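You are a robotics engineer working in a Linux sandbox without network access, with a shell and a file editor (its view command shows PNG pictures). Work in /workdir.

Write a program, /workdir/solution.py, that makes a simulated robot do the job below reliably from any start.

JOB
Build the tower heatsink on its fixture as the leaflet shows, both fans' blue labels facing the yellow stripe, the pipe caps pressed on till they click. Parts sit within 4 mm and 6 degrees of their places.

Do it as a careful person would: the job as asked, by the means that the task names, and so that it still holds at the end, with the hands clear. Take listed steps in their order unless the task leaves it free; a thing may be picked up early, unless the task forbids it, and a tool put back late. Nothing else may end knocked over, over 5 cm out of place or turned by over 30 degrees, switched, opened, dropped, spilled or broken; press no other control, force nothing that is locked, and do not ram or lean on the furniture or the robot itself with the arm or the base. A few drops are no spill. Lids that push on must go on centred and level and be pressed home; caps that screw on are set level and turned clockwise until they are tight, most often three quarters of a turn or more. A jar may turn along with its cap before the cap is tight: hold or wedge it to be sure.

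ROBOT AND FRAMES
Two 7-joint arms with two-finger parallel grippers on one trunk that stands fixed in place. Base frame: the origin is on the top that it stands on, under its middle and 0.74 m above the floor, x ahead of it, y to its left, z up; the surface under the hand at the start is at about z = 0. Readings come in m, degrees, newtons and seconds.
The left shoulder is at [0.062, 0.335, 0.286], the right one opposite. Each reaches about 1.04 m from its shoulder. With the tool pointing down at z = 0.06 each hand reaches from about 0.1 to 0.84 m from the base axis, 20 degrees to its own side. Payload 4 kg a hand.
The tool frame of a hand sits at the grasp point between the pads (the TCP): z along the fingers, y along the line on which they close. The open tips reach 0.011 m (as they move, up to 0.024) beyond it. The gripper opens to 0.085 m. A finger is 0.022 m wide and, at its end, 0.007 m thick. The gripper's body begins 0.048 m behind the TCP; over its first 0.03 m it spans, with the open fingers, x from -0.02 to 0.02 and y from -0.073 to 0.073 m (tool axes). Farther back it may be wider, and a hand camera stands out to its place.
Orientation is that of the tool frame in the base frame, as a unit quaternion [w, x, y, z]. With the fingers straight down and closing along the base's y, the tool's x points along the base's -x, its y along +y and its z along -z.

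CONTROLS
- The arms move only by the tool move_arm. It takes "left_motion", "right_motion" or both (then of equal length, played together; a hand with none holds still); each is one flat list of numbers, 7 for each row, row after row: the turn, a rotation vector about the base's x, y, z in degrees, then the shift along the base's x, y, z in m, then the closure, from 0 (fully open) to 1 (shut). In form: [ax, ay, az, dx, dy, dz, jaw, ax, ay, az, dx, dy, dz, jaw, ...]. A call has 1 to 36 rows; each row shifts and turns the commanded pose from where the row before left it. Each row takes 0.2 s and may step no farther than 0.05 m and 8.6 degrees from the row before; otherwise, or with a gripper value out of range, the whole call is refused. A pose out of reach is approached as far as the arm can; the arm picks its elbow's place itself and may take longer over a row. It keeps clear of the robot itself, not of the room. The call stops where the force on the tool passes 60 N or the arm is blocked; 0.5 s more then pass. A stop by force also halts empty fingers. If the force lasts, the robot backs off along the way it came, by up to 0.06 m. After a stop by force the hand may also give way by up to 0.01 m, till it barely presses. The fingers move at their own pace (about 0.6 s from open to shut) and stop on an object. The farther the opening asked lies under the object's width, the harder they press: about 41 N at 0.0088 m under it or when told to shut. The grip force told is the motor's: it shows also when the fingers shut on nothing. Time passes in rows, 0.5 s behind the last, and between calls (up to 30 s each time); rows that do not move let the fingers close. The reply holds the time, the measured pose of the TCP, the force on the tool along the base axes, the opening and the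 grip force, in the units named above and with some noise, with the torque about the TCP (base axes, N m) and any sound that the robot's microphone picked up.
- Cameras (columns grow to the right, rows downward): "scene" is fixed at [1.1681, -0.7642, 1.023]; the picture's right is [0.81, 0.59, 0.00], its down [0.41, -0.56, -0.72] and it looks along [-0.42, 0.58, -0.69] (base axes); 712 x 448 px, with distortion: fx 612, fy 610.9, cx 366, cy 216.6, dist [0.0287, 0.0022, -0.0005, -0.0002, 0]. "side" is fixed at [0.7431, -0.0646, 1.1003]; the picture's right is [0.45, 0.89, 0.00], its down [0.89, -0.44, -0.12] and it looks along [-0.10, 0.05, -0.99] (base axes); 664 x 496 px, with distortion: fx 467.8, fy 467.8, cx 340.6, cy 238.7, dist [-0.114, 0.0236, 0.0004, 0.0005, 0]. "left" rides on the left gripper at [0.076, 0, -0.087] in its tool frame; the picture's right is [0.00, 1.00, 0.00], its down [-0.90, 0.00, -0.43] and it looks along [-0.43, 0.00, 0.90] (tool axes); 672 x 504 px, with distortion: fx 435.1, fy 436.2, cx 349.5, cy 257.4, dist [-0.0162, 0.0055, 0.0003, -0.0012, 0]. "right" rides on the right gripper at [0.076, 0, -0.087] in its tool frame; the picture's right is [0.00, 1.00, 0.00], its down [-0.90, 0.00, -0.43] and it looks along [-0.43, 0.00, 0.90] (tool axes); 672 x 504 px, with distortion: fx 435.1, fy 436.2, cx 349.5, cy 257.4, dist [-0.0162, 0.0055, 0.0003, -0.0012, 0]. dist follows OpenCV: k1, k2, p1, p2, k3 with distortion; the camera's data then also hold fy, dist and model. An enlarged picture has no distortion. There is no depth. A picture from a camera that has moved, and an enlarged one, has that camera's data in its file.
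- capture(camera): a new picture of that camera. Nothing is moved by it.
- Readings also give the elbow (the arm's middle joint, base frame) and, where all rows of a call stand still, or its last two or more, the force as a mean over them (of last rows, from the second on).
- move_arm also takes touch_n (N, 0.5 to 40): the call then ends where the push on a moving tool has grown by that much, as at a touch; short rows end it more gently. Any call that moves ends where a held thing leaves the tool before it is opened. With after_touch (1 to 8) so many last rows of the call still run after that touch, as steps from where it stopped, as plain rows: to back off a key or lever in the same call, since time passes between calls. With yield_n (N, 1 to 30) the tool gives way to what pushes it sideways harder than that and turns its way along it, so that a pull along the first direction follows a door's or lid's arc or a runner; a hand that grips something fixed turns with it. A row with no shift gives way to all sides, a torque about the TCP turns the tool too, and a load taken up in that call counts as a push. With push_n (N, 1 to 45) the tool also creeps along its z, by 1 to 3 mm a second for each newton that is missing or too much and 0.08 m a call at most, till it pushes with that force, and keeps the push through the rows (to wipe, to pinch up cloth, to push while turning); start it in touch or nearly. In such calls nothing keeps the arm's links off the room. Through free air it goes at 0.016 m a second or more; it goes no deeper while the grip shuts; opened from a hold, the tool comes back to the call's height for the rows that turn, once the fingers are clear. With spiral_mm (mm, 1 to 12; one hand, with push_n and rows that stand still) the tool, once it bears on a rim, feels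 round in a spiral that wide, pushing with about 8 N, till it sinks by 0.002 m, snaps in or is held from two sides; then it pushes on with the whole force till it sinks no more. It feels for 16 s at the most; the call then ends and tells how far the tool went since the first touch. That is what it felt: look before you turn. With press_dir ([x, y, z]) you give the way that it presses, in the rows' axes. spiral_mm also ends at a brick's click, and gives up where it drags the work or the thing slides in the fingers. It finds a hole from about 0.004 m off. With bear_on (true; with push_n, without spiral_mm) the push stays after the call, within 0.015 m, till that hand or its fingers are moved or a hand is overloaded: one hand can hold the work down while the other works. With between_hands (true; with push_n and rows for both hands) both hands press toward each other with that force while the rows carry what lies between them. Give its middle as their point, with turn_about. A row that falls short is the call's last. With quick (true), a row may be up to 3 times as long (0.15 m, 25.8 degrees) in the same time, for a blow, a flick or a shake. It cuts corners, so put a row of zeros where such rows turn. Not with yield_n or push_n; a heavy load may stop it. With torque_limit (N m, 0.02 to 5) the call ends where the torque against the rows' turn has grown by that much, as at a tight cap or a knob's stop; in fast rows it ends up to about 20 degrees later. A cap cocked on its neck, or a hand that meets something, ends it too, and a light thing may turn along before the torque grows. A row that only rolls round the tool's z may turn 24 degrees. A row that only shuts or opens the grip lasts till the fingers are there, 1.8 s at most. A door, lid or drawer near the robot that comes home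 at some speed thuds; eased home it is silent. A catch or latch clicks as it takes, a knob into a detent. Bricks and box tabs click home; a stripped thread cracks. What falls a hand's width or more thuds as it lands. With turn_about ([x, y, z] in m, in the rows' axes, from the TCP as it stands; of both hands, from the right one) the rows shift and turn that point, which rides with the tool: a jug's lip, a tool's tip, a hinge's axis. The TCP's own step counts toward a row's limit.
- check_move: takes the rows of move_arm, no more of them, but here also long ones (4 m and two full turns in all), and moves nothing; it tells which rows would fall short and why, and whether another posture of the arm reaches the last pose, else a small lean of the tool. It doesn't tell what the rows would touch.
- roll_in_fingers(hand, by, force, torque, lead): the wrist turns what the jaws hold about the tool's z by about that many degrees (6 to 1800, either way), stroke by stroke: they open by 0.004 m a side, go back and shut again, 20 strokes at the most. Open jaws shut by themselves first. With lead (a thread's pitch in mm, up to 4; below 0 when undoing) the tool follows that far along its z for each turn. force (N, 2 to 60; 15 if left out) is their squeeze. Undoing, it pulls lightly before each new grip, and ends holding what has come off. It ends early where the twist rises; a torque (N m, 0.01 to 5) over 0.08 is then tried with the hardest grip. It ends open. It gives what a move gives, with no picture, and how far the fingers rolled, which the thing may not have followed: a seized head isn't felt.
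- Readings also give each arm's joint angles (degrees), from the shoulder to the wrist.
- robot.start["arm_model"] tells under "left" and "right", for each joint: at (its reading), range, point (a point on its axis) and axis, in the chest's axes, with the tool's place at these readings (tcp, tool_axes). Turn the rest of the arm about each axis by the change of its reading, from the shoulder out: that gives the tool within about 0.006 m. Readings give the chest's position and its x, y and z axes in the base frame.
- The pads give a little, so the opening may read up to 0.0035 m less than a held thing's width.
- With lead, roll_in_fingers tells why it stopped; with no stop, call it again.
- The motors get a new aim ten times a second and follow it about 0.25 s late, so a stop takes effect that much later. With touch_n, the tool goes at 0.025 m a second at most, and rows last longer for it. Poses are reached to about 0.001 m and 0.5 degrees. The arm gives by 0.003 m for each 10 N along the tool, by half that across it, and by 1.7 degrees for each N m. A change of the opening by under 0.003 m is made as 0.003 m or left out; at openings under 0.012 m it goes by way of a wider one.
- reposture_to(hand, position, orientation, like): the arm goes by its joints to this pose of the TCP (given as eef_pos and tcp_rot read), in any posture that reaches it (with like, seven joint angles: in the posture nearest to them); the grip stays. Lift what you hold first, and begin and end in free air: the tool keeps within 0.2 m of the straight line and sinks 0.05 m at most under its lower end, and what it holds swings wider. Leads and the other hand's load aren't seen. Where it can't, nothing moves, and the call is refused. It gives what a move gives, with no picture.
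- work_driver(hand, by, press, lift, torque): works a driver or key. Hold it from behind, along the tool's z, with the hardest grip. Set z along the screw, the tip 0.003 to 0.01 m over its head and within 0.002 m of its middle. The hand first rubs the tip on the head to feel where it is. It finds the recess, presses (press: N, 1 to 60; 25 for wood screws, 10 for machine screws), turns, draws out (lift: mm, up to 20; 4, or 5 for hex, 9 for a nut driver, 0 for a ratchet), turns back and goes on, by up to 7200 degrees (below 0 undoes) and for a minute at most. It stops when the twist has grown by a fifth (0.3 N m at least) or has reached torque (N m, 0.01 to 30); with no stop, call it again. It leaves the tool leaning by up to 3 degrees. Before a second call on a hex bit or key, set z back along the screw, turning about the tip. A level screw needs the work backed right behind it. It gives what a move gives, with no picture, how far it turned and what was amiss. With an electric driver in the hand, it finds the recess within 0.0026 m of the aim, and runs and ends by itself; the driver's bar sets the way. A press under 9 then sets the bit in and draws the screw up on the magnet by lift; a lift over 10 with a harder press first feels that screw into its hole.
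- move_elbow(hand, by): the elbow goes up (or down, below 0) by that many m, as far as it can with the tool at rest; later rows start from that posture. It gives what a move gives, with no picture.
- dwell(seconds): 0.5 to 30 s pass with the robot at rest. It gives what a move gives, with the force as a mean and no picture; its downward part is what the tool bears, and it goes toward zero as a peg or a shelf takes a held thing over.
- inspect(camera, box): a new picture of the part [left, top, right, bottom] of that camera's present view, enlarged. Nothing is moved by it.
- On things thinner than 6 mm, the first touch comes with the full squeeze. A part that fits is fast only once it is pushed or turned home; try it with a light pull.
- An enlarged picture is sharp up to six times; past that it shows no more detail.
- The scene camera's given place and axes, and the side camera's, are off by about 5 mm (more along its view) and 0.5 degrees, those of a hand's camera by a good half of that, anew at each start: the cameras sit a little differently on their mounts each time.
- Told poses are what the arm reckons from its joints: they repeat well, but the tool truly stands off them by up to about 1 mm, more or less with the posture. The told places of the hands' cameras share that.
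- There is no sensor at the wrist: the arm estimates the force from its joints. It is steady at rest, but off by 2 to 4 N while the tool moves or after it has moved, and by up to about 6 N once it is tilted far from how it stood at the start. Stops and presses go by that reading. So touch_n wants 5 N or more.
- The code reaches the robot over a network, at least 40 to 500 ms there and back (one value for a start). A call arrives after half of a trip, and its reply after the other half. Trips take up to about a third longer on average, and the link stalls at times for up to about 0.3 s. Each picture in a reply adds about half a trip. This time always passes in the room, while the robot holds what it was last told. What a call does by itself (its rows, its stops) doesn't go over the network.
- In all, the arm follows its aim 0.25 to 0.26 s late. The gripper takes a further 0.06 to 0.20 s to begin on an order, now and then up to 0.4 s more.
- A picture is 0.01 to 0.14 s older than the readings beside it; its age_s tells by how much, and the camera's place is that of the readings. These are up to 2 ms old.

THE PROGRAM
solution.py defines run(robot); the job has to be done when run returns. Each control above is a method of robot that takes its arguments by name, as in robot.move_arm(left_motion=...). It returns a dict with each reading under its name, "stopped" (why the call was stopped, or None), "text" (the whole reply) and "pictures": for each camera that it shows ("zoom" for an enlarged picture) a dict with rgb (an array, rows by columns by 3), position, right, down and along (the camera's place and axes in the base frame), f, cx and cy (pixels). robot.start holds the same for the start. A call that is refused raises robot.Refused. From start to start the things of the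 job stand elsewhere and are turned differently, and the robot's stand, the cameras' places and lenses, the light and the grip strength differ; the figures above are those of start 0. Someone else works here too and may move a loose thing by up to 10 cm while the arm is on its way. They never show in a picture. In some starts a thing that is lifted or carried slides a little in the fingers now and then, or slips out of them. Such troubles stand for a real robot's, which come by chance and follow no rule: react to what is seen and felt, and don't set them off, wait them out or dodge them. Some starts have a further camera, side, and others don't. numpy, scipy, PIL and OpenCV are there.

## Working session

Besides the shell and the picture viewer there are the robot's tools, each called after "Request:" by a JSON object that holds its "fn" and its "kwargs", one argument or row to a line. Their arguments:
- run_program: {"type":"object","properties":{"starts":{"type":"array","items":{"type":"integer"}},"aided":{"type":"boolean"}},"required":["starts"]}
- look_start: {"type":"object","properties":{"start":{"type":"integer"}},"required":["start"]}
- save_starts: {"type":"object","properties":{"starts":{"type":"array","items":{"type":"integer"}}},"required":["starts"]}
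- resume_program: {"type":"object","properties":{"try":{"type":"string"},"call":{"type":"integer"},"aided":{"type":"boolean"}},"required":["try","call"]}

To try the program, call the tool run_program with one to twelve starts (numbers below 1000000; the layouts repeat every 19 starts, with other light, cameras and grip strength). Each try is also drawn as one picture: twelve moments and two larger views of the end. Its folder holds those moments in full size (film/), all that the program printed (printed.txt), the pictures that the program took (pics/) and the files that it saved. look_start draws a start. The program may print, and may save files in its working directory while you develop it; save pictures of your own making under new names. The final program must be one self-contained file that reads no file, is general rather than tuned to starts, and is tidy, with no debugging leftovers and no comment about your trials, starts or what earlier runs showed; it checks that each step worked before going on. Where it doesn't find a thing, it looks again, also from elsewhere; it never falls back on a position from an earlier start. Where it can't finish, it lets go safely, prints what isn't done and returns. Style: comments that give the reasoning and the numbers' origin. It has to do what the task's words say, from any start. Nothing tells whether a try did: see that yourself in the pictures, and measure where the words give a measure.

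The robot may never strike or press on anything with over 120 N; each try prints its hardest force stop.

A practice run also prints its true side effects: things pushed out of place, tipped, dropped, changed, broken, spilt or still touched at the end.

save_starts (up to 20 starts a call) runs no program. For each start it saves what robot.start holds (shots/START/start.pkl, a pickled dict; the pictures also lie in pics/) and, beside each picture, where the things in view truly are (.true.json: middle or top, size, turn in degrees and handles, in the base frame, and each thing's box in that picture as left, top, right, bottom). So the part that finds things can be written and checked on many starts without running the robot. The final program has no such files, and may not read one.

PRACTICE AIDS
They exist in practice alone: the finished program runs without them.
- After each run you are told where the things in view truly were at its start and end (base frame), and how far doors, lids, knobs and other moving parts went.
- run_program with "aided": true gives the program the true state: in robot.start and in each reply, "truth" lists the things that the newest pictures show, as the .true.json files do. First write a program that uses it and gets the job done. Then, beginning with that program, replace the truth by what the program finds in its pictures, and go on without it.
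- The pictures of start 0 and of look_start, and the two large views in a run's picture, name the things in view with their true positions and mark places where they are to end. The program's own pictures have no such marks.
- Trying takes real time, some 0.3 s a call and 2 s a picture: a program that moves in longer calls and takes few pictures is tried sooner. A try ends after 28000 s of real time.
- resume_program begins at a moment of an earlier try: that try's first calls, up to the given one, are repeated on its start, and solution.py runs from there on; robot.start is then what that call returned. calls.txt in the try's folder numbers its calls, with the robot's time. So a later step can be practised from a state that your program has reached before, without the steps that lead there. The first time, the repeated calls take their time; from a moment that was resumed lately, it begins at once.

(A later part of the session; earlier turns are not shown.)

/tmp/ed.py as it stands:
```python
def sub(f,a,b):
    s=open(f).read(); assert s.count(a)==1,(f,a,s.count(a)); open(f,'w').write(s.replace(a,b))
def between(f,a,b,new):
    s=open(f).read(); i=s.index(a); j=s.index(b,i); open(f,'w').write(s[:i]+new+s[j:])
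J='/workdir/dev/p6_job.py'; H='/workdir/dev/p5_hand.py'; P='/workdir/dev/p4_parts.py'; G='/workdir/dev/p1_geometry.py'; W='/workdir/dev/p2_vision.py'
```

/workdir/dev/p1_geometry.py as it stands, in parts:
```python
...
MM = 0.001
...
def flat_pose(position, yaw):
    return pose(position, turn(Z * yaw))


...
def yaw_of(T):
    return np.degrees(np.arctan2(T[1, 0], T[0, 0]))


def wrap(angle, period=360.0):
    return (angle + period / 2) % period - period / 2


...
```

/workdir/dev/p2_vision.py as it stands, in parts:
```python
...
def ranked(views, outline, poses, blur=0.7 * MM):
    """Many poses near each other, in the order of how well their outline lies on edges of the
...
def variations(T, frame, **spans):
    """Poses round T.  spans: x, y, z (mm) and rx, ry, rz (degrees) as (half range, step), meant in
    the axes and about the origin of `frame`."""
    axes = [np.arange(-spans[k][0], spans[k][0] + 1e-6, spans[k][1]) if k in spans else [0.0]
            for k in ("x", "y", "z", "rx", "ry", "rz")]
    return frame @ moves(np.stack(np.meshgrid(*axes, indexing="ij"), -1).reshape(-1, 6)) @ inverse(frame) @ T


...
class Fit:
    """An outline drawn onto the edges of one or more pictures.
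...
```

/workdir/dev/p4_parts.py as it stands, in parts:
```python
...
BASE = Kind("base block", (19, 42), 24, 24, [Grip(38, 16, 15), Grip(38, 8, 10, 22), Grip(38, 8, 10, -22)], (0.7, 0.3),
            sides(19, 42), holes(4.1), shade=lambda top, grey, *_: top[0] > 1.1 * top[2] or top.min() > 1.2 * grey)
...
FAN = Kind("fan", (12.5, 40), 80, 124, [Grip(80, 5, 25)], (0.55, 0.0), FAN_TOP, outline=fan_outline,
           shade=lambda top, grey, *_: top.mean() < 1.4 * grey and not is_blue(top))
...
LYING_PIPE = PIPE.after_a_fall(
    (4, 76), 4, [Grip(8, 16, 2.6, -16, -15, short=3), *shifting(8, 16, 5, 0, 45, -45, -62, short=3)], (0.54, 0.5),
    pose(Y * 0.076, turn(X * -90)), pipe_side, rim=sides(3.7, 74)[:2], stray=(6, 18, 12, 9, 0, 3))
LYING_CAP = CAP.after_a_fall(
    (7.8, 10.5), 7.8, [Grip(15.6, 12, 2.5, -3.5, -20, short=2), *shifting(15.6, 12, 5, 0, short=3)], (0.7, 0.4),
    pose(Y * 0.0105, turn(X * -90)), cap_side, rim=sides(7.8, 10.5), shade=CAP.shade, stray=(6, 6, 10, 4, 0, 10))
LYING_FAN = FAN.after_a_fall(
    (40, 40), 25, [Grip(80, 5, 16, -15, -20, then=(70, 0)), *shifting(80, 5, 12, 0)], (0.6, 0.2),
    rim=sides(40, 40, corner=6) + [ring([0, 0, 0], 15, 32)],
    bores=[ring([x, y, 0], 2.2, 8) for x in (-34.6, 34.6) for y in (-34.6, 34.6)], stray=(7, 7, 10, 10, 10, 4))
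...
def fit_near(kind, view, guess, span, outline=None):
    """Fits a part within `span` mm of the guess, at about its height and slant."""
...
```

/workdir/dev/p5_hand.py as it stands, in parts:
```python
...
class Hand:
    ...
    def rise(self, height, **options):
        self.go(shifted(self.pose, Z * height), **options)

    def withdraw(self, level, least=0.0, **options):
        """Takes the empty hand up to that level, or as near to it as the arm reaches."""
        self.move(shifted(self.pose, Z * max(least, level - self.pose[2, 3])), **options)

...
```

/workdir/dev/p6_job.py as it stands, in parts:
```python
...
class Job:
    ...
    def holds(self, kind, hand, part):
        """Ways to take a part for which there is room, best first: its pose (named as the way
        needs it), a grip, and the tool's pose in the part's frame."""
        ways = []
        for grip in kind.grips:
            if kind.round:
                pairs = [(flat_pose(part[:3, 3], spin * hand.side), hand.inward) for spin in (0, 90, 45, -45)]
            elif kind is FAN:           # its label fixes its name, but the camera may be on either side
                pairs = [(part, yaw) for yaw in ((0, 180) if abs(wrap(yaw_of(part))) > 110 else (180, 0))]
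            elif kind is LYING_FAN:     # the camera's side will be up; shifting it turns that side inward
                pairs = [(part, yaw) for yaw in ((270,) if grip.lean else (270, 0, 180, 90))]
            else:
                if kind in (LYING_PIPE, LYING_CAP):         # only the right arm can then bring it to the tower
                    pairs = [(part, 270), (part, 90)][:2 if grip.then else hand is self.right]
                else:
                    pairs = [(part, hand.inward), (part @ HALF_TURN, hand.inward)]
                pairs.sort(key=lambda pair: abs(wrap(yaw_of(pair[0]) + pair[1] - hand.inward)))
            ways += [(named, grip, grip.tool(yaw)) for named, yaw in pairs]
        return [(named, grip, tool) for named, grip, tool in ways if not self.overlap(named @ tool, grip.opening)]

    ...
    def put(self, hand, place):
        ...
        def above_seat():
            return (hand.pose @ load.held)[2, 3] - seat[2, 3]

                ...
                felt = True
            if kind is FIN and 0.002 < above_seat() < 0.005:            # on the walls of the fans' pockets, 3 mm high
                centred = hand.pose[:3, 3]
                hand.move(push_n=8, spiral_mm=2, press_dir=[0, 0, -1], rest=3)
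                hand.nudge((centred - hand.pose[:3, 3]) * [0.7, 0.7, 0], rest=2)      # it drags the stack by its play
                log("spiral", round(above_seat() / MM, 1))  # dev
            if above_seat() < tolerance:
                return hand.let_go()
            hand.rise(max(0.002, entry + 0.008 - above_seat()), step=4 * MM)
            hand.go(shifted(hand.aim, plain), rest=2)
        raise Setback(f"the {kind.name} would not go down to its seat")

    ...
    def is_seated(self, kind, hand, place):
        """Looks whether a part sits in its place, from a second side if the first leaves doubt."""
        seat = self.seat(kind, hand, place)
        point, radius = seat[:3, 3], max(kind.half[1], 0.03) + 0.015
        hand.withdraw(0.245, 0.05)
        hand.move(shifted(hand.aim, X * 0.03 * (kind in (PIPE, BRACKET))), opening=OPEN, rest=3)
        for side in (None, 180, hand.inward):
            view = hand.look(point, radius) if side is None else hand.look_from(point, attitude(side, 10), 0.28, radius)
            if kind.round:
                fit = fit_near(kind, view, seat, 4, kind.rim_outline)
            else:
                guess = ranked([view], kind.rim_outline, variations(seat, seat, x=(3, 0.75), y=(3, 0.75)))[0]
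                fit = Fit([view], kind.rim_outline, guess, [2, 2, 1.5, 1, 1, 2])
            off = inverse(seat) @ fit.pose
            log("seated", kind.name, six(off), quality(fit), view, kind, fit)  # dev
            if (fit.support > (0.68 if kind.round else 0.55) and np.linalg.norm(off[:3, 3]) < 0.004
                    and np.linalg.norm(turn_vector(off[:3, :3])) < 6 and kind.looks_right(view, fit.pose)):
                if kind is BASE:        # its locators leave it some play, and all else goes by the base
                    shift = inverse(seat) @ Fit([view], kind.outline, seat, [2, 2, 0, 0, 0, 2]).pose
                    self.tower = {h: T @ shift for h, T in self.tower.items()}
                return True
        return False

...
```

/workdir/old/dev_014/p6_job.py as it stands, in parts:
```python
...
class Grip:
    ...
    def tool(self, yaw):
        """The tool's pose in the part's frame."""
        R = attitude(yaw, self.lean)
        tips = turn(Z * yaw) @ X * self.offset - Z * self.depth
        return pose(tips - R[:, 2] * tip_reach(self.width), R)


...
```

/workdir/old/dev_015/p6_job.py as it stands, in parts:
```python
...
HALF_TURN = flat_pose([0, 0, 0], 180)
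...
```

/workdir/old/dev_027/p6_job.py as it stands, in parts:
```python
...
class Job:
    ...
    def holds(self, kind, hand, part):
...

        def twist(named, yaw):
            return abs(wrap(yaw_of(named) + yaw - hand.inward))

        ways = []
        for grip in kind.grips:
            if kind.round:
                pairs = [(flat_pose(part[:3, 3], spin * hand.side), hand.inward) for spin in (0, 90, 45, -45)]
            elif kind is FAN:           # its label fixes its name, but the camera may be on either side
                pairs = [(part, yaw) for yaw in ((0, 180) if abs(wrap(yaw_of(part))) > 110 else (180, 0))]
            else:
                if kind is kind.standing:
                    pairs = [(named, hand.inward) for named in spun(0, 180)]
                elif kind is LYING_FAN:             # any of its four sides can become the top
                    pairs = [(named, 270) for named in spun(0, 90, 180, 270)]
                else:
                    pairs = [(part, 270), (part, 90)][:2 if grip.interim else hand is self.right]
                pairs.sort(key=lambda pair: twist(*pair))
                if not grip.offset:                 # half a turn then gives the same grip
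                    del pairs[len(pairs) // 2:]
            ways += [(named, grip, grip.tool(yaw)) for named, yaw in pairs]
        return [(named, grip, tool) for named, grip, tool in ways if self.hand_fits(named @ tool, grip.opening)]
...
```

```bash
cd /workdir && cat dev/p1_geometry.py dev/p2_vision.py | cut -c1-160
```

```text
"""Builds the tower heatsink on its fixture.

The order is the leaflet's: base block, four heat pipes, spring bracket, fan cradle, five fin packs,
two fans (labels toward the yellow stripe), top cover, and four pipe caps pressed on till they click.

The holes leave only about 0.4 mm round the pipes, so each hand's camera is first calibrated on the
fixture.  Then every part goes through the same steps: it is found from above, measured from close by,
taken, measured again in the fingers, lowered to its seat by touch, and looked at in its place.
All measuring is done by fitting a part's known outline to the edges in a picture.  A part that has
been moved or has slipped is searched for again, and stood up if it has fallen over.
"""

import copy
from collections import defaultdict

import numpy as np
from scipy import fft, ndimage, optimize
from scipy.spatial.transform import Rotation

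MM = 0.001
X, Y, Z = np.eye(3)

# ------------------------------------------------------------------ poses
# A pose is a 4 x 4 matrix.  Angles are in degrees and lengths in m, unless marked as mm.

DOWN = np.diag([-1.0, 1.0, -1.0])       # the tool's axes with the fingers straight down


def turn(vector):
    return Rotation.from_rotvec(vector, degrees=True).as_matrix()


def turn_vector(matrix):
    return Rotation.from_matrix(matrix).as_rotvec(degrees=True)


def unit(v):
    return v / np.maximum(np.linalg.norm(v, axis=-1, keepdims=True), 1e-12)


def pose(position=(0, 0, 0), rotation=np.eye(3)):
    T = np.eye(4)
    T[:3, :3], T[:3, 3] = rotation, position
    return T


def flat_pose(position, yaw):
    return pose(position, turn(Z * yaw))


def inverse(T):
    return pose(-T[:3, :3].T @ T[:3, 3], T[:3, :3].T)


def apply(T, points):
    return np.asarray(points, float) @ T[:3, :3].T + T[:3, 3]


def shifted(T, shift):
    return pose(T[:3, 3] + shift, T[:3, :3])


def yaw_of(T):
    return np.degrees(np.arctan2(T[1, 0], T[0, 0]))


def wrap(angle, period=360.0):
    return (angle + period / 2) % period - period / 2


def attitude(yaw, lean=0.0):
    """Fingers down.  The camera is on the side -x at yaw 0, -y at 90, +x at 180 and +y at 270.
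    A lean tips the fingers toward the camera's side; at 25 degrees the camera looks straight down."""
    return turn(Z * yaw) @ DOWN @ turn(Y * lean)


def to_angles(R, middle):
    """A tool attitude as (swing about x, swing about y, yaw).  The yaw is counted within half a turn
    of the middle of the wrist's range, so going straight between two triples never passes its stop."""
    axis = np.cross(-Z, R[:, 2])
    swing = unit(axis) * np.degrees(np.arctan2(np.linalg.norm(axis), -R[2, 2]))
    return np.array([swing[0], swing[1], middle + wrap(yaw_of(turn(-swing) @ R @ DOWN) - middle)])


def from_angles(angles):
    return turn([angles[0], angles[1], 0]) @ attitude(angles[2])


# ------------------------------------------------------------------ the gripper (from its data sheet)

OPEN = 0.085
CAMERA = pose([0.076, 0, -0.0875], turn(Y * -25.5) @ np.array([[0, -1, 0], [1, 0, 0], [0, 0, 1.0]]))


def facing(point, rotation, distance):
    """The tool's pose, in this attitude, at which its camera looks at the point from that far."""
    camera = pose(rotation=rotation) @ CAMERA
    return pose(point - camera[:3, 2] * distance - camera[:3, 3], rotation)


def tip_reach(width):
    """How far the fingertips stand beyond the TCP.  They swing on links 57 mm long, which gives
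    the stated 11 mm when open and 24 mm when shut."""
    across = 0.0376 - (OPEN - width) / 2
    return min(0.024, 0.011 + np.sqrt(0.05715 ** 2 - across ** 2) - 0.043)


def finger_boxes(width):
    """Boxes (low corner, high corner; tool frame) round the pads and the links behind them."""
    tip, half = tip_reach(width), width / 2
    boxes = []
    for low, high in (([-0.0118, half - 0.001, tip - 0.039], [0.0118, half + 0.015, tip + 0.001]),
                      ([-0.016, half, tip - 0.06], [0.016, half + 0.035, tip - 0.037]),
                      ([-0.021, 0, -0.1], [0.021, 0.073, -0.048])):
        boxes += [(low, high), ([low[0], -high[1], low[2]], [high[0], -low[1], high[2]])]
    return np.array(boxes)


def hand_balls(width):
    """Balls (centre in the tool's frame, radius) round the knuckles, the palm, the wrist and the camera."""
    return np.array([[0, s * (width / 2 + 0.018), -0.035, 0.02] for s in (-1, 1)]
                    + [[0, s * 0.03, -0.065, 0.03] for s in (-1, 1)]
                    + [[0, 0, -0.11, 0.045], [0, 0, -0.17, 0.05], [0, 0, -0.25, 0.06], [0.076, 0, -0.1, 0.033]])


# ------------------------------------------------------------------ pictures

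class View:
    """A picture of a hand's camera, taken with the TCP at `tcp`.  `mount` corrects where the camera
    sits on the hand; `width` is the gripper's opening, which tells what the fingers hide."""

    def __init__(self, picture, tcp, mount, width):
        # The camera's axes come with one more decimal than the tool's quaternion.
        axes = np.stack([picture["right"], picture["down"], picture["along"]], 1)
        self.tool = pose(tcp, Rotation.from_matrix(axes).as_matrix() @ CAMERA[:3, :3].T)
        self.pose = self.tool @ CAMERA @ mount
        self.width = width
        self.rgb = np.asarray(picture["rgb"], np.float32)
        self.grey = np.median(self.rgb)
        self.size = np.array(self.rgb.shape[1::-1])
        self.focal = np.array([picture["f"], picture.get("fy", picture["f"])])
        self.centre = np.array([picture["cx"], picture["cy"]])
        self.dist = picture.get("dist")

    @property
    def eye(self):
        return self.pose[:3, 3]

    def _distort(self, q):
        if self.dist is None:
            return q
        k1, k2, p1, p2, k3 = self.dist
        x, y = q[..., 0], q[..., 1]
        r2 = np.minimum(x * x + y * y, 4.0)
        gain = 1 + r2 * (k1 + r2 * (k2 + r2 * k3))
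        return np.stack([x * gain + 2 * p1 * x * y + p2 * (r2 + 2 * x * x),
                         y * gain + p1 * (r2 + 2 * y * y) + 2 * p2 * x * y], -1)

    def project(self, points):
        local = (points - self.eye) @ self.pose[:3, :3]
        return self._distort(local[..., :2] / np.maximum(local[..., 2:], 1e-3)) * self.focal + self.centre

    def rays(self, pixels):
        seen = (np.asarray(pixels, float) - self.centre) / self.focal
        q = seen
        for _ in range(5):
            q = q + seen - self._distort(q)
        return unit(np.concatenate([q, np.ones_like(q[..., :1])], -1) @ self.pose[:3, :3].T)

    def at_height(self, pixels, z):
        rays = self.rays(pixels)
        return self.eye + rays * ((z - self.eye[2]) / rays[..., 2:])

    def pixel_size(self, points):
        return np.maximum((points - self.eye) @ self.pose[:3, 2], 1e-3) / self.focal[0]

    def sees(self, points):
        """Which points lie in the picture and not behind this hand's fingers."""
        pixels = self.project(points)
        free = np.all((pixels > 2) & (pixels < self.size - 3), -1)
        to_tool = inverse(self.tool)
        eye = apply(to_tool, self.eye)
        way = apply(to_tool, points) - eye + 1e-9
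        for low, high in finger_boxes(self.width):
            a, b = (low - eye) / way, (high - eye) / way
            enter, leave = np.minimum(a, b).max(-1), np.maximum(a, b).min(-1)
            free &= ~((enter < leave) & (enter < 0.995))
        return free

    def colour(self, pixels):
        where = [pixels[..., 1], pixels[..., 0]]
        return np.stack([ndimage.map_coordinates(self.rgb[..., c], where, order=1, mode="nearest")
                         for c in range(3)], -1)

    def colour_at(self, T, points):
        return self.colour(self.project(apply(T, points)))

    def only_copper(self):
        """The picture with copper light and all else black.  Nothing else on the bench is redder than
        grey, so the reddest of what is not plainly copper tells the camera's colour cast."""
        red, green, blue = np.moveaxis(ndimage.gaussian_filter(self.rgb, (1, 1, 0)) + 10, -1, 0)
        cast = max(1.0, np.percentile((red / green)[red < 1.28 * green], 90))
        redness = red / cast - green - 0.2 * np.maximum(green - blue, 0)        # the last term drops the yellow stripe
        redness = ndimage.grey_closing(redness, int(0.006 * self.focal[0] / self.eye[2]) | 1)      # fills highlights
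        view = copy.copy(self)
        view.rgb = np.repeat(np.clip(6 * redness, 0, 100)[..., None], 3, -1)
        return view

    def plan(self, z, step):
        """The picture as a map of the level plane at height z: points, colours, what is in sight."""
        corners = self.at_height(self.size * np.array([[0, 0], [0, 1], [1, 0], [1, 1]]), z)[:, :2]
        low = np.maximum(corners.min(0), self.eye[:2] - 0.45)
        high = np.minimum(corners.max(0), self.eye[:2] + 0.45)
        xs, ys = np.meshgrid(*[np.arange(a, b, step) for a, b in zip(low, high)], indexing="ij")
        points = np.stack([xs, ys, np.full_like(xs, z)], -1)
        return points, self.colour(self.project(points)), self.sees(points)


def edge_field(image, blur):
    """Edges as complex numbers: the angle is twice that of the gradient (counted from the first
    image axis), so light-dark and dark-light are alike; the size runs up to 1 for any clear edge,
    so that black parts count as much as shiny ones."""
    a = ndimage.gaussian_filter(image, (blur, blur, 0), order=(1, 0, 0)) * blur
    b = ndimage.gaussian_filter(image, (blur, blur, 0), order=(0, 1, 0)) * blur
    power = (a * a + b * b).sum(-1)
    floor = max(4 * np.median(power), 0.02 * np.percentile(power, 90), 2.0)
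    field = ((a + 1j * b) ** 2).sum(-1) / (power + floor)
    return field * np.sqrt((power + 1e-6) / (ndimage.maximum_filter(power, 2 * int(1.5 * blur) + 1) + 1e-6))


def image_normals(view, points, tangents):
    pixels = view.project(points)
    along = unit(view.project(points + 1e-4 * tangents) - pixels)
    return pixels, along[..., ::-1] * [1, -1]


def scan(view, outline, z, yaws, least, step=1.25 * MM):
    """Level poses at height z, best first, at which the outline lies on edges of the picture."""
    points, image, seen = view.plan(z, step)
    field = edge_field(image, 1.0) * ndimage.binary_erosion(seen, iterations=2)
    model, tangents, _ = outline(np.array([0, 0, 1.0]))
    model, tangents = (v[np.abs(model[:, 2]) < 1.5 * MM] for v in (model, tangents))
    size = [fft.next_fast_len(n + int(0.12 / step)) for n in seen.shape]
    spectrum = fft.fft2(field.astype(np.complex64), size)
    best, best_yaw = np.full(seen.shape, -1.0), np.zeros(seen.shape)
    for yaw in yaws:
        R = turn(Z * yaw)
        cells, t = np.round((model @ R.T)[:, :2] / step).astype(int), tangents @ R.T
        stamp = np.zeros(size, np.complex64)
        np.add.at(stamp, tuple(cells.T), -(t[:, 0] + 1j * t[:, 1]) ** 2 / len(t))
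        score = fft.ifft2(spectrum * np.conj(fft.fft2(stamp))).real[:seen.shape[0], :seen.shape[1]]
        best_yaw[score > best] = yaw
        best = np.maximum(best, score)
    peaks = np.argwhere((best == ndimage.maximum_filter(best, 11)) & (best > least))
    peaks = sorted(map(tuple, peaks), key=lambda cell: -best[cell])
    return [flat_pose(points[cell], best_yaw[cell]) for cell in peaks]


def ranked(views, outline, poses, blur=0.7 * MM):
    """Many poses near each other, in the order of how well their outline lies on edges of the
    pictures.  Each line counts alike, as it is the short ones that fix a long part lengthwise."""
    middle = len(poses) // 2
    scores = 1e-6 * (np.arange(len(poses)) == middle)
    for view in views:
        model, tangents, line = outline(apply(inverse(poses[middle]), view.eye))
        placed = apply(poses[middle], model)
        keep = np.flatnonzero(view.sees(placed))
        if len(keep) < 8:
            continue
        keep = keep[::1 + len(keep) // 160]
        model, tangents, line = model[keep], tangents[keep], line[keep]
        weight = 1 / np.maximum(np.bincount(line)[line], 5)
        field = edge_field(view.rgb, max(1.0, blur / np.median(view.pixel_size(placed))))
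        for first in range(0, len(poses), 2000):
            chunk = poses[first:first + 2000]
            turned = chunk[:, :3, :3].transpose(0, 2, 1)
            pixels, normals = image_normals(view, model @ turned + chunk[:, None, :3, 3], tangents @ turned)
            cells = np.clip(np.round(pixels).astype(int), 0, view.size - 1)
            wanted = (normals[..., 1] - 1j * normals[..., 0]) ** 2
            scores[first:first + 2000] += (field[cells[..., 1], cells[..., 0]] * wanted).real @ weight
    return poses[np.argsort(-scores)]


def moves(rows):
    """Poses from rows of x, y, z (mm) and turns about them (degrees)."""
    poses = np.tile(np.eye(4), (len(rows), 1, 1))
    poses[:, :3, :3], poses[:, :3, 3] = turn(rows[:, 3:]), rows[:, :3] * MM
    return poses


def variations(T, frame, **spans):
    """Poses round T.  spans: x, y, z (mm) and rx, ry, rz (degrees) as (half range, step), meant in
    the axes and about the origin of `frame`."""
    axes = [np.arange(-spans[k][0], spans[k][0] + 1e-6, spans[k][1]) if k in spans else [0.0]
            for k in ("x", "y", "z", "rx", "ry", "rz")]
    return frame @ moves(np.stack(np.meshgrid(*axes, indexing="ij"), -1).reshape(-1, 6)) @ inverse(frame) @ T


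def home_in(views, outline, guess, stray):
    """A search in all six freedoms, too many for a grid: poses are strewn round the guess, then ever
    closer round the best ones, while the pictures are blurred less and less."""
    chance, best = np.random.default_rng(0), guess[None]
    for share, blur in ((1, 2.5), (0.4, 2.0), (0.25, 1.4), (0.12, 1.0), (0.06, 0.7)):
        poses = best[np.arange(3000) % len(best)] @ moves(chance.normal(size=(3000, 6)) * stray * share)
        poses[1500] = best[0]
        best = ranked(views, outline, poses, blur * MM)[:40]
    return best[0]


def nearest_edges(view, points, tangents, reach):
    """Looks across each model edge, up to `reach` to both sides, for the edge in the picture.
    Gives where it is (pixels), the direction across it, whether there is a clear one, and on which
    side the picture is burnt out white (1, -1 or 0)."""
    pixels, normals = image_normals(view, points, tangents)
    span = np.maximum(reach / view.pixel_size(points), 2.0)[:, None]
    offsets = np.arange(-np.ceil(span.max()) - 3, np.ceil(span.max()) + 3.1, 0.5)
    line = pixels[:, None] + offsets[:, None] * normals[:, None]
    sideways = (normals[:, ::-1] * [1, -1])[:, None]
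    profile = sum(view.colour(line + k * sideways) for k in (-1, 0, 1)) / 3
    white = (profile.mean(-1) > 240).astype(float)
    # Blur acts on the light, not on its gamma-coded value; left coded, bright faces seem too large.
    light = (profile / 255) ** 2.2
    profile = 255 / 2.2 * light / (light.mean((1, 2), keepdims=True) + 1e-4) ** (1.2 / 2.2)
    slope = np.linalg.norm(ndimage.gaussian_filter1d(profile, 1.6, axis=1, order=1), axis=-1) * 2
    peak = (slope >= np.roll(slope, 1, 1)) & (slope >= np.roll(slope, -1, 1)) & (np.abs(offsets) <= span)
    merit = peak * np.sqrt(slope) * (1 - 0.6 * (offsets / span) ** 2)
    at, rows = np.clip(merit.argmax(1), 1, len(offsets) - 2), np.arange(len(points))
    before, top, after = slope[rows, at - 1], slope[rows, at], slope[rows, at + 1]
    fine = np.clip(0.5 * (after - before) / np.maximum(2 * top - before - after, 1e-6), -1, 1)
    clear = (merit.max(1) > 0) & (top > 3.0)        # grain alone gives slopes of 1 to 2 grey levels a pixel
    burnt = white[rows, np.minimum(at + 6, len(offsets) - 1)] - white[rows, np.maximum(at - 6, 0)]
    return pixels + (offsets[at] + 0.5 * fine)[:, None] * normals, normals, clear, burnt


class Fit:
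    """An outline drawn onto the edges of one or more pictures.

    slack: how far the pose may stray from the guess (standard deviations: x, y, z in mm, then turns
    about them in degrees), in the axes of `frame`; 0 holds that freedom fixed.
    Results: pose; glare, by how many pixels faces that are burnt out white seem too large; support,
    the share of the outline in sight that lies on edges, each line or ring counting alike; weakest,
    the same for the second worst line alone (a part of another length, or one that is mistaken by a
    hole, misses at two lines at least)."""

    def __init__(self, views, outline, guess, slack, frame=None, reaches=(2.0, 1.0, 0.5)):
        self.views, self.outline, self.pose = views, outline, guess
        self.support = self.weakest = self.glare = 0.0
        frame = pose(guess[:3, 3]) if frame is None else frame
        for reach in reaches:
            if not self._match(reach * MM):
                return
            self._solve(guess, frame, np.asarray(slack, float), reach)
        if self._match(reaches[-1] * MM):
            hit = self.clear & (np.abs(self._errors(self.pose, self.glare)) < self.limit)
            shares = sorted(hit[self.line == n].mean() for n in set(self.line) if np.sum(self.line == n) > 3)
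            if len(shares) >= 2 * len(views):
                self.support, self.weakest = np.mean(shares), shares[2 * len(views) - 1]

    def _match(self, reach):
        self.matches, marks = [], []
        for number, view in enumerate(self.views):
            model, tangents, line = self.outline(apply(inverse(self.pose), view.eye))
            seen = view.sees(apply(self.pose, model))
            if seen.sum() < 8:
                return False
            points = apply(self.pose, model[seen])
            pixels, normals, clear, burnt = nearest_edges(view, points, tangents[seen] @ self.pose[:3, :3].T, reach)
            self.matches.append((view, model[seen], pixels, normals, burnt))
            limit = np.maximum(0.6 * reach, 0.9 * view.pixel_size(points)) / MM
            marks.append((line[seen] + 100 * number, clear, limit))
        self.line, self.clear, self.limit = map(np.concatenate, zip(*marks))
        return True

    def _errors(self, T, glare):
        """How far each point lies from its edge, in mm at the part's distance."""
        errors = []
        for view, model, pixels, normals, burnt in self.matches:
            points = apply(T, model)
            across = ((view.project(points) - pixels) * normals).sum(-1) - glare * burnt
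            errors.append(across * view.pixel_size(points) / MM)
        return np.concatenate(errors)

    def _solve(self, guess, frame, slack, reach):
        def unknowns(v):
            return frame @ pose(v[:3] * MM, turn(v[3:6])) @ inverse(frame) @ guess, v[6]

        so_far = inverse(frame) @ self.pose @ inverse(guess) @ frame
        v = np.concatenate([so_far[:3, 3] / MM, turn_vector(so_far[:3, :3]), [self.glare]])
        slack = np.append(slack, 1.0)       # glare is about as wide as the lens's blur, a pixel or two
        free = np.flatnonzero(slack)
        noise = 0.5         # mm a point: far more than its scatter, since neighbours share their errors
        for _ in range(5):
            e = self._errors(*unknowns(v))
            J = np.stack([(self._errors(*unknowns(v + 0.01 * np.eye(7)[k])) - e) / 0.01 for k in free], 1)
            weight = self.clear / (1 + (e / (0.25 * reach)) ** 2) ** 2 / noise ** 2
            v[free] -= np.linalg.solve(J.T @ (J * weight[:, None]) + np.diag(slack[free] ** -2),
                                       J.T @ (weight * e) + v[free] / slack[free] ** 2)
            v[6] = np.clip(v[6], 0, 2)
        self.pose, self.glare = unknowns(v)


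# ------------------------------------------------------------------ outlines
# An outline gives, for an eye in the part's frame, points on its visible edges, their tangents and
# the number of the line that each belongs to.  The helpers' arguments are in mm.

def segment(a, b, spacing=2.5):
    a, b = np.array(a, float), np.array(b, float)
    shares = np.linspace(0, 1, max(2, int(np.linalg.norm(b - a) / spacing) + 1))[:, None]
    return (a + shares * (b - a)) * MM, np.tile(unit(b - a), (len(shares), 1))


def ring(centre, radius, count=24):
    angle = np.arange(count) * 2 * np.pi / count
    outward = np.stack([np.cos(angle), np.sin(angle), 0 * angle], 1)
    return (np.array(centre) + radius * outward) * MM, np.cross(Z, outward)


def sides(half_x, half_y, z=0.0, corner=1.5):
    """The four straight sides of a level rectangle, without its corners."""
    x, y = half_x - corner, half_y - corner
    return ([segment([s * half_x, -y, z], [s * half_x, y, z]) for s in (-1, 1)]
            + [segment([-x, s * half_y, z], [x, s * half_y, z]) for s in (-1, 1)])


def joined(pieces):
    points, tangents = zip(*pieces)
    return np.concatenate(points), np.concatenate(tangents), np.repeat(range(len(points)), [len(p) for p in points])


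def fixed_outline(pieces):
    edges = joined(pieces)
    return lambda eye: edges


def laid(outline, upright):
    """The outline in another frame, in which the part's own frame has the pose `upright`."""
    def edges(eye):
        points, tangents, line = outline(apply(inverse(upright), eye))
        return apply(upright, points), tangents @ upright[:3, :3].T, line
    return edges


def flanks(eye, low, high, spacing=2.5):
    """The two lines along which the eye grazes a cylinder or cone on the z axis; low and high are
    its ends as (z, radius)."""
    eye = eye / MM
    away, bearing = np.hypot(eye[0], eye[1]), np.arctan2(eye[1], eye[0])
    at_eye = low[1] + (high[1] - low[1]) * (eye[2] - low[0]) / (high[0] - low[0])
    if abs(at_eye) >= away:
        return []
    lines = []
    for angle in bearing + np.array([-1, 1]) * np.arccos(at_eye / away):
        outward = np.array([np.cos(angle), np.sin(angle), 0])
        lines.append(segment(low[1] * outward + low[0] * Z, high[1] * outward + high[0] * Z, spacing))
    return lines


def arc(eye, z, radius, toward, count=24):
    """The half of a rim that is turned toward the eye (toward = 1) or away from it (-1)."""
    points, tangents = ring([0, 0, z], radius, count)
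    keep = toward * (unit(points[:, :2]) @ unit(eye[:2] + 1e-9)) > 0.2
    return points[keep], tangents[keep]
```

```bash
cd /workdir && cp -r dev /tmp/dev_backup_0000 && cat > /tmp/e1.py <<'EOF'
exec(open('/tmp/ed.py').read())
sub(J,'''        hand.withdraw(0.245, 0.05)
''','''        # The base lies in full sight, bores and all, and it has to be flat between its locators.
        outline, least, play = (kind.outline, 0.8, 0.002) if kind is BASE else (kind.rim_outline, 0.55, 0.004)
        hand.withdraw(0.245, 0.05)
''')
sub(J,'''                fit = fit_near(kind, view, seat, 4, kind.rim_outline)
            else:
                guess = ranked([view], kind.rim_outline, variations(seat, seat, x=(3, 0.75), y=(3, 0.75)))[0]
                fit = Fit([view], kind.rim_outline, guess, [2, 2, 1.5, 1, 1, 2])
''','''                fit = fit_near(kind, view, seat, 4, outline)
            else:
                guess = ranked([view], outline, variations(seat, seat, x=(3, 0.75), y=(3, 0.75)))[0]
                fit = Fit([view], outline, guess, [2, 2, 1.5, 1, 1, 2])
''')
sub(J,'''            if (fit.support > (0.68 if kind.round else 0.55) and np.linalg.norm(off[:3, 3]) < 0.004
''','''            if (fit.support > (0.68 if kind.round else least) and np.linalg.norm(off[:3, 3]) < play
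''')
sub(J,'''Fit([view], kind.outline, seat, [2, 2, 0, 0, 0, 2]).pose''','''Fit([view], outline, seat, [2, 2, 0, 0, 0, 2]).pose''')
sub(J,'''hand.rise(max(0.002, entry + 0.008 - above_seat()), step=4 * MM)''','''hand.rise(max(0.02, entry + 0.008 - above_seat()), step=4 * MM)''')
between(J,'''        ways = []
        for grip in kind.grips:''','''        return [(named, grip, tool) for named''','''        def twist(named, yaw):
            return abs(wrap(yaw_of(named) + yaw - hand.inward))

        ways = []
        for grip in kind.grips:
            if kind.round:
                pairs = [(flat_pose(part[:3, 3], spin * hand.side), hand.inward) for spin in (0, 90, 45, -45)]
            elif kind is FAN:           # its label fixes its name, but the camera may be on either side
                pairs = [(part, yaw) for yaw in ((0, 180) if abs(wrap(yaw_of(part))) > 110 else (180, 0))]
            elif kind is LYING_FAN:     # the camera's side will be up; shifting it turns that side inward
                pairs = [(part, yaw) for yaw in ((270,) if grip.lean else (270, 0, 180, 90))]
            elif kind in (LYING_PIPE, LYING_CAP):       # only the right arm can bring it upright to the tower
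                pairs = [(part, 270), (part, 90)][:2 if grip.then else hand is self.right]
                pairs.sort(key=lambda pair: twist(*pair))
            else:
                pairs = [(part, hand.inward), (part @ HALF_TURN, hand.inward)]
            ways += [(named, grip, grip.tool(yaw)) for named, yaw in pairs]
        if not (kind.round or kind.width):
            pass
''')
EOF
grep -n "holds" dev/p6_job.py; sed -n 1,200p /tmp/off.py; sed -n 1,80p /tmp/t1.py
```

```text
192:    def holds(self, kind, hand, part):
213:        """The short way, for a part that stands level on its mat; tells whether the hand now holds it."""
214:        ways = self.holds(kind, hand, seen)
250:        for part, grip, tool in self.holds(kind, hand, seen):
exec(''.join(open(f).read() for f in sorted(__import__('glob').glob('/workdir/dev/p[5-6]_*.py'))) if 0 else '')
exec(open('/tmp/t1.py').read())
exec(''.join(open(f).read() for f in sorted(glob.glob('/workdir/dev/p[5-6]_*.py'))))
import json
def pic(run,name,mount=np.eye(4),w=OPEN):
    p=json.load(open(f'/workdir/runs/{run}/pics/{name}.json')); p['rgb']=np.asarray(Image.open(f'/workdir/runs/{run}/pics/{name}.png').convert('RGB'))
    v=View(p,np.zeros(3),np.eye(4),w); return View(p,np.array(p['position'])-v.eye,mount,w)
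def names(run): return sorted((f.split('/')[-1][:-5] for f in glob.glob(f'/workdir/runs/{run}/pics/*.json')),key=lambda f:int(f.split('_')[0]))
def cal(run):
    N=names(run)[4:]; fx=find_fixture(pic(run,N[0])); out={}
    for hand,ns in (('left',N[1:7]),('right',N[7:13])):
        S=[(v,find_sockets(v,fx)) for v in (pic(run,n) for n in ns)]
        m,fx,e=calibrate([s for s in S if s[1] is not None],fx); out[hand]=(m,fx); print(hand,six(m),six(fx),e)
    return out
def fake(c,done,hand='right'):
    j=Job.__new__(Job); j.active=hand; j.tower={hand:c[hand][1]}; j.done=done; return j
import pickle,sys,time,glob,os
exec(''.join(open(f).read() for f in sorted(glob.glob('/workdir/dev/p[1-4]_*.py'))))
from PIL import Image, ImageDraw
np.set_printoptions(suppress=True,precision=2,linewidth=160)
def V(f,mount=np.eye(4),w=OPEN):
    p=pickle.load(open(f,'rb'))
    if 'tcp' in p: return View(p,p['tcp'],p['mount'],p['width'])
    v=View(p,np.zeros(3),np.eye(4),w); return View(p,p['position']-v.eye,mount,w)
def draw(view,items,out=None,k=2,gamma=0.8):
    I=Image.fromarray((255*(view.rgb/255)**gamma).astype(np.uint8)).resize((int(view.size[0]*k),int(view.size[1]*k)),Image.BICUBIC); D=ImageDraw.Draw(I)
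    for ol,T in items:
        P=apply(T,ol(apply(inverse(T),view.eye))[0]); uv=(view.project(P)+.5)*k-.5
        for (u,v),s in zip(uv,view.sees(P)): D.ellipse([u-1,v-1,u+1,v+1],fill=(255,0,0) if s else (255,255,0))
    if out: I.save(out)
    return I
def sheet(ims,cols,out):
    w=max(i.size[0] for i in ims); h=max(i.size[1] for i in ims); S=Image.new('RGB',(w*cols,h*((len(ims)+cols-1)//cols)))
    for n,i in enumerate(ims): S.paste(i,(n%cols*w,n//cols*h))
    S.save(out)
def P6(T): return np.concatenate([T[:3,3]*1e3,turn_vector(T[:3,:3])])
STARTS=[16,1,3,8,12,15]
LOG=[]
def log(*a): LOG.append(a)
six=lambda T: np.round(P6(T),1)
quality=lambda f: f"{f.support:.2f}/{f.weakest:.2f}"
```

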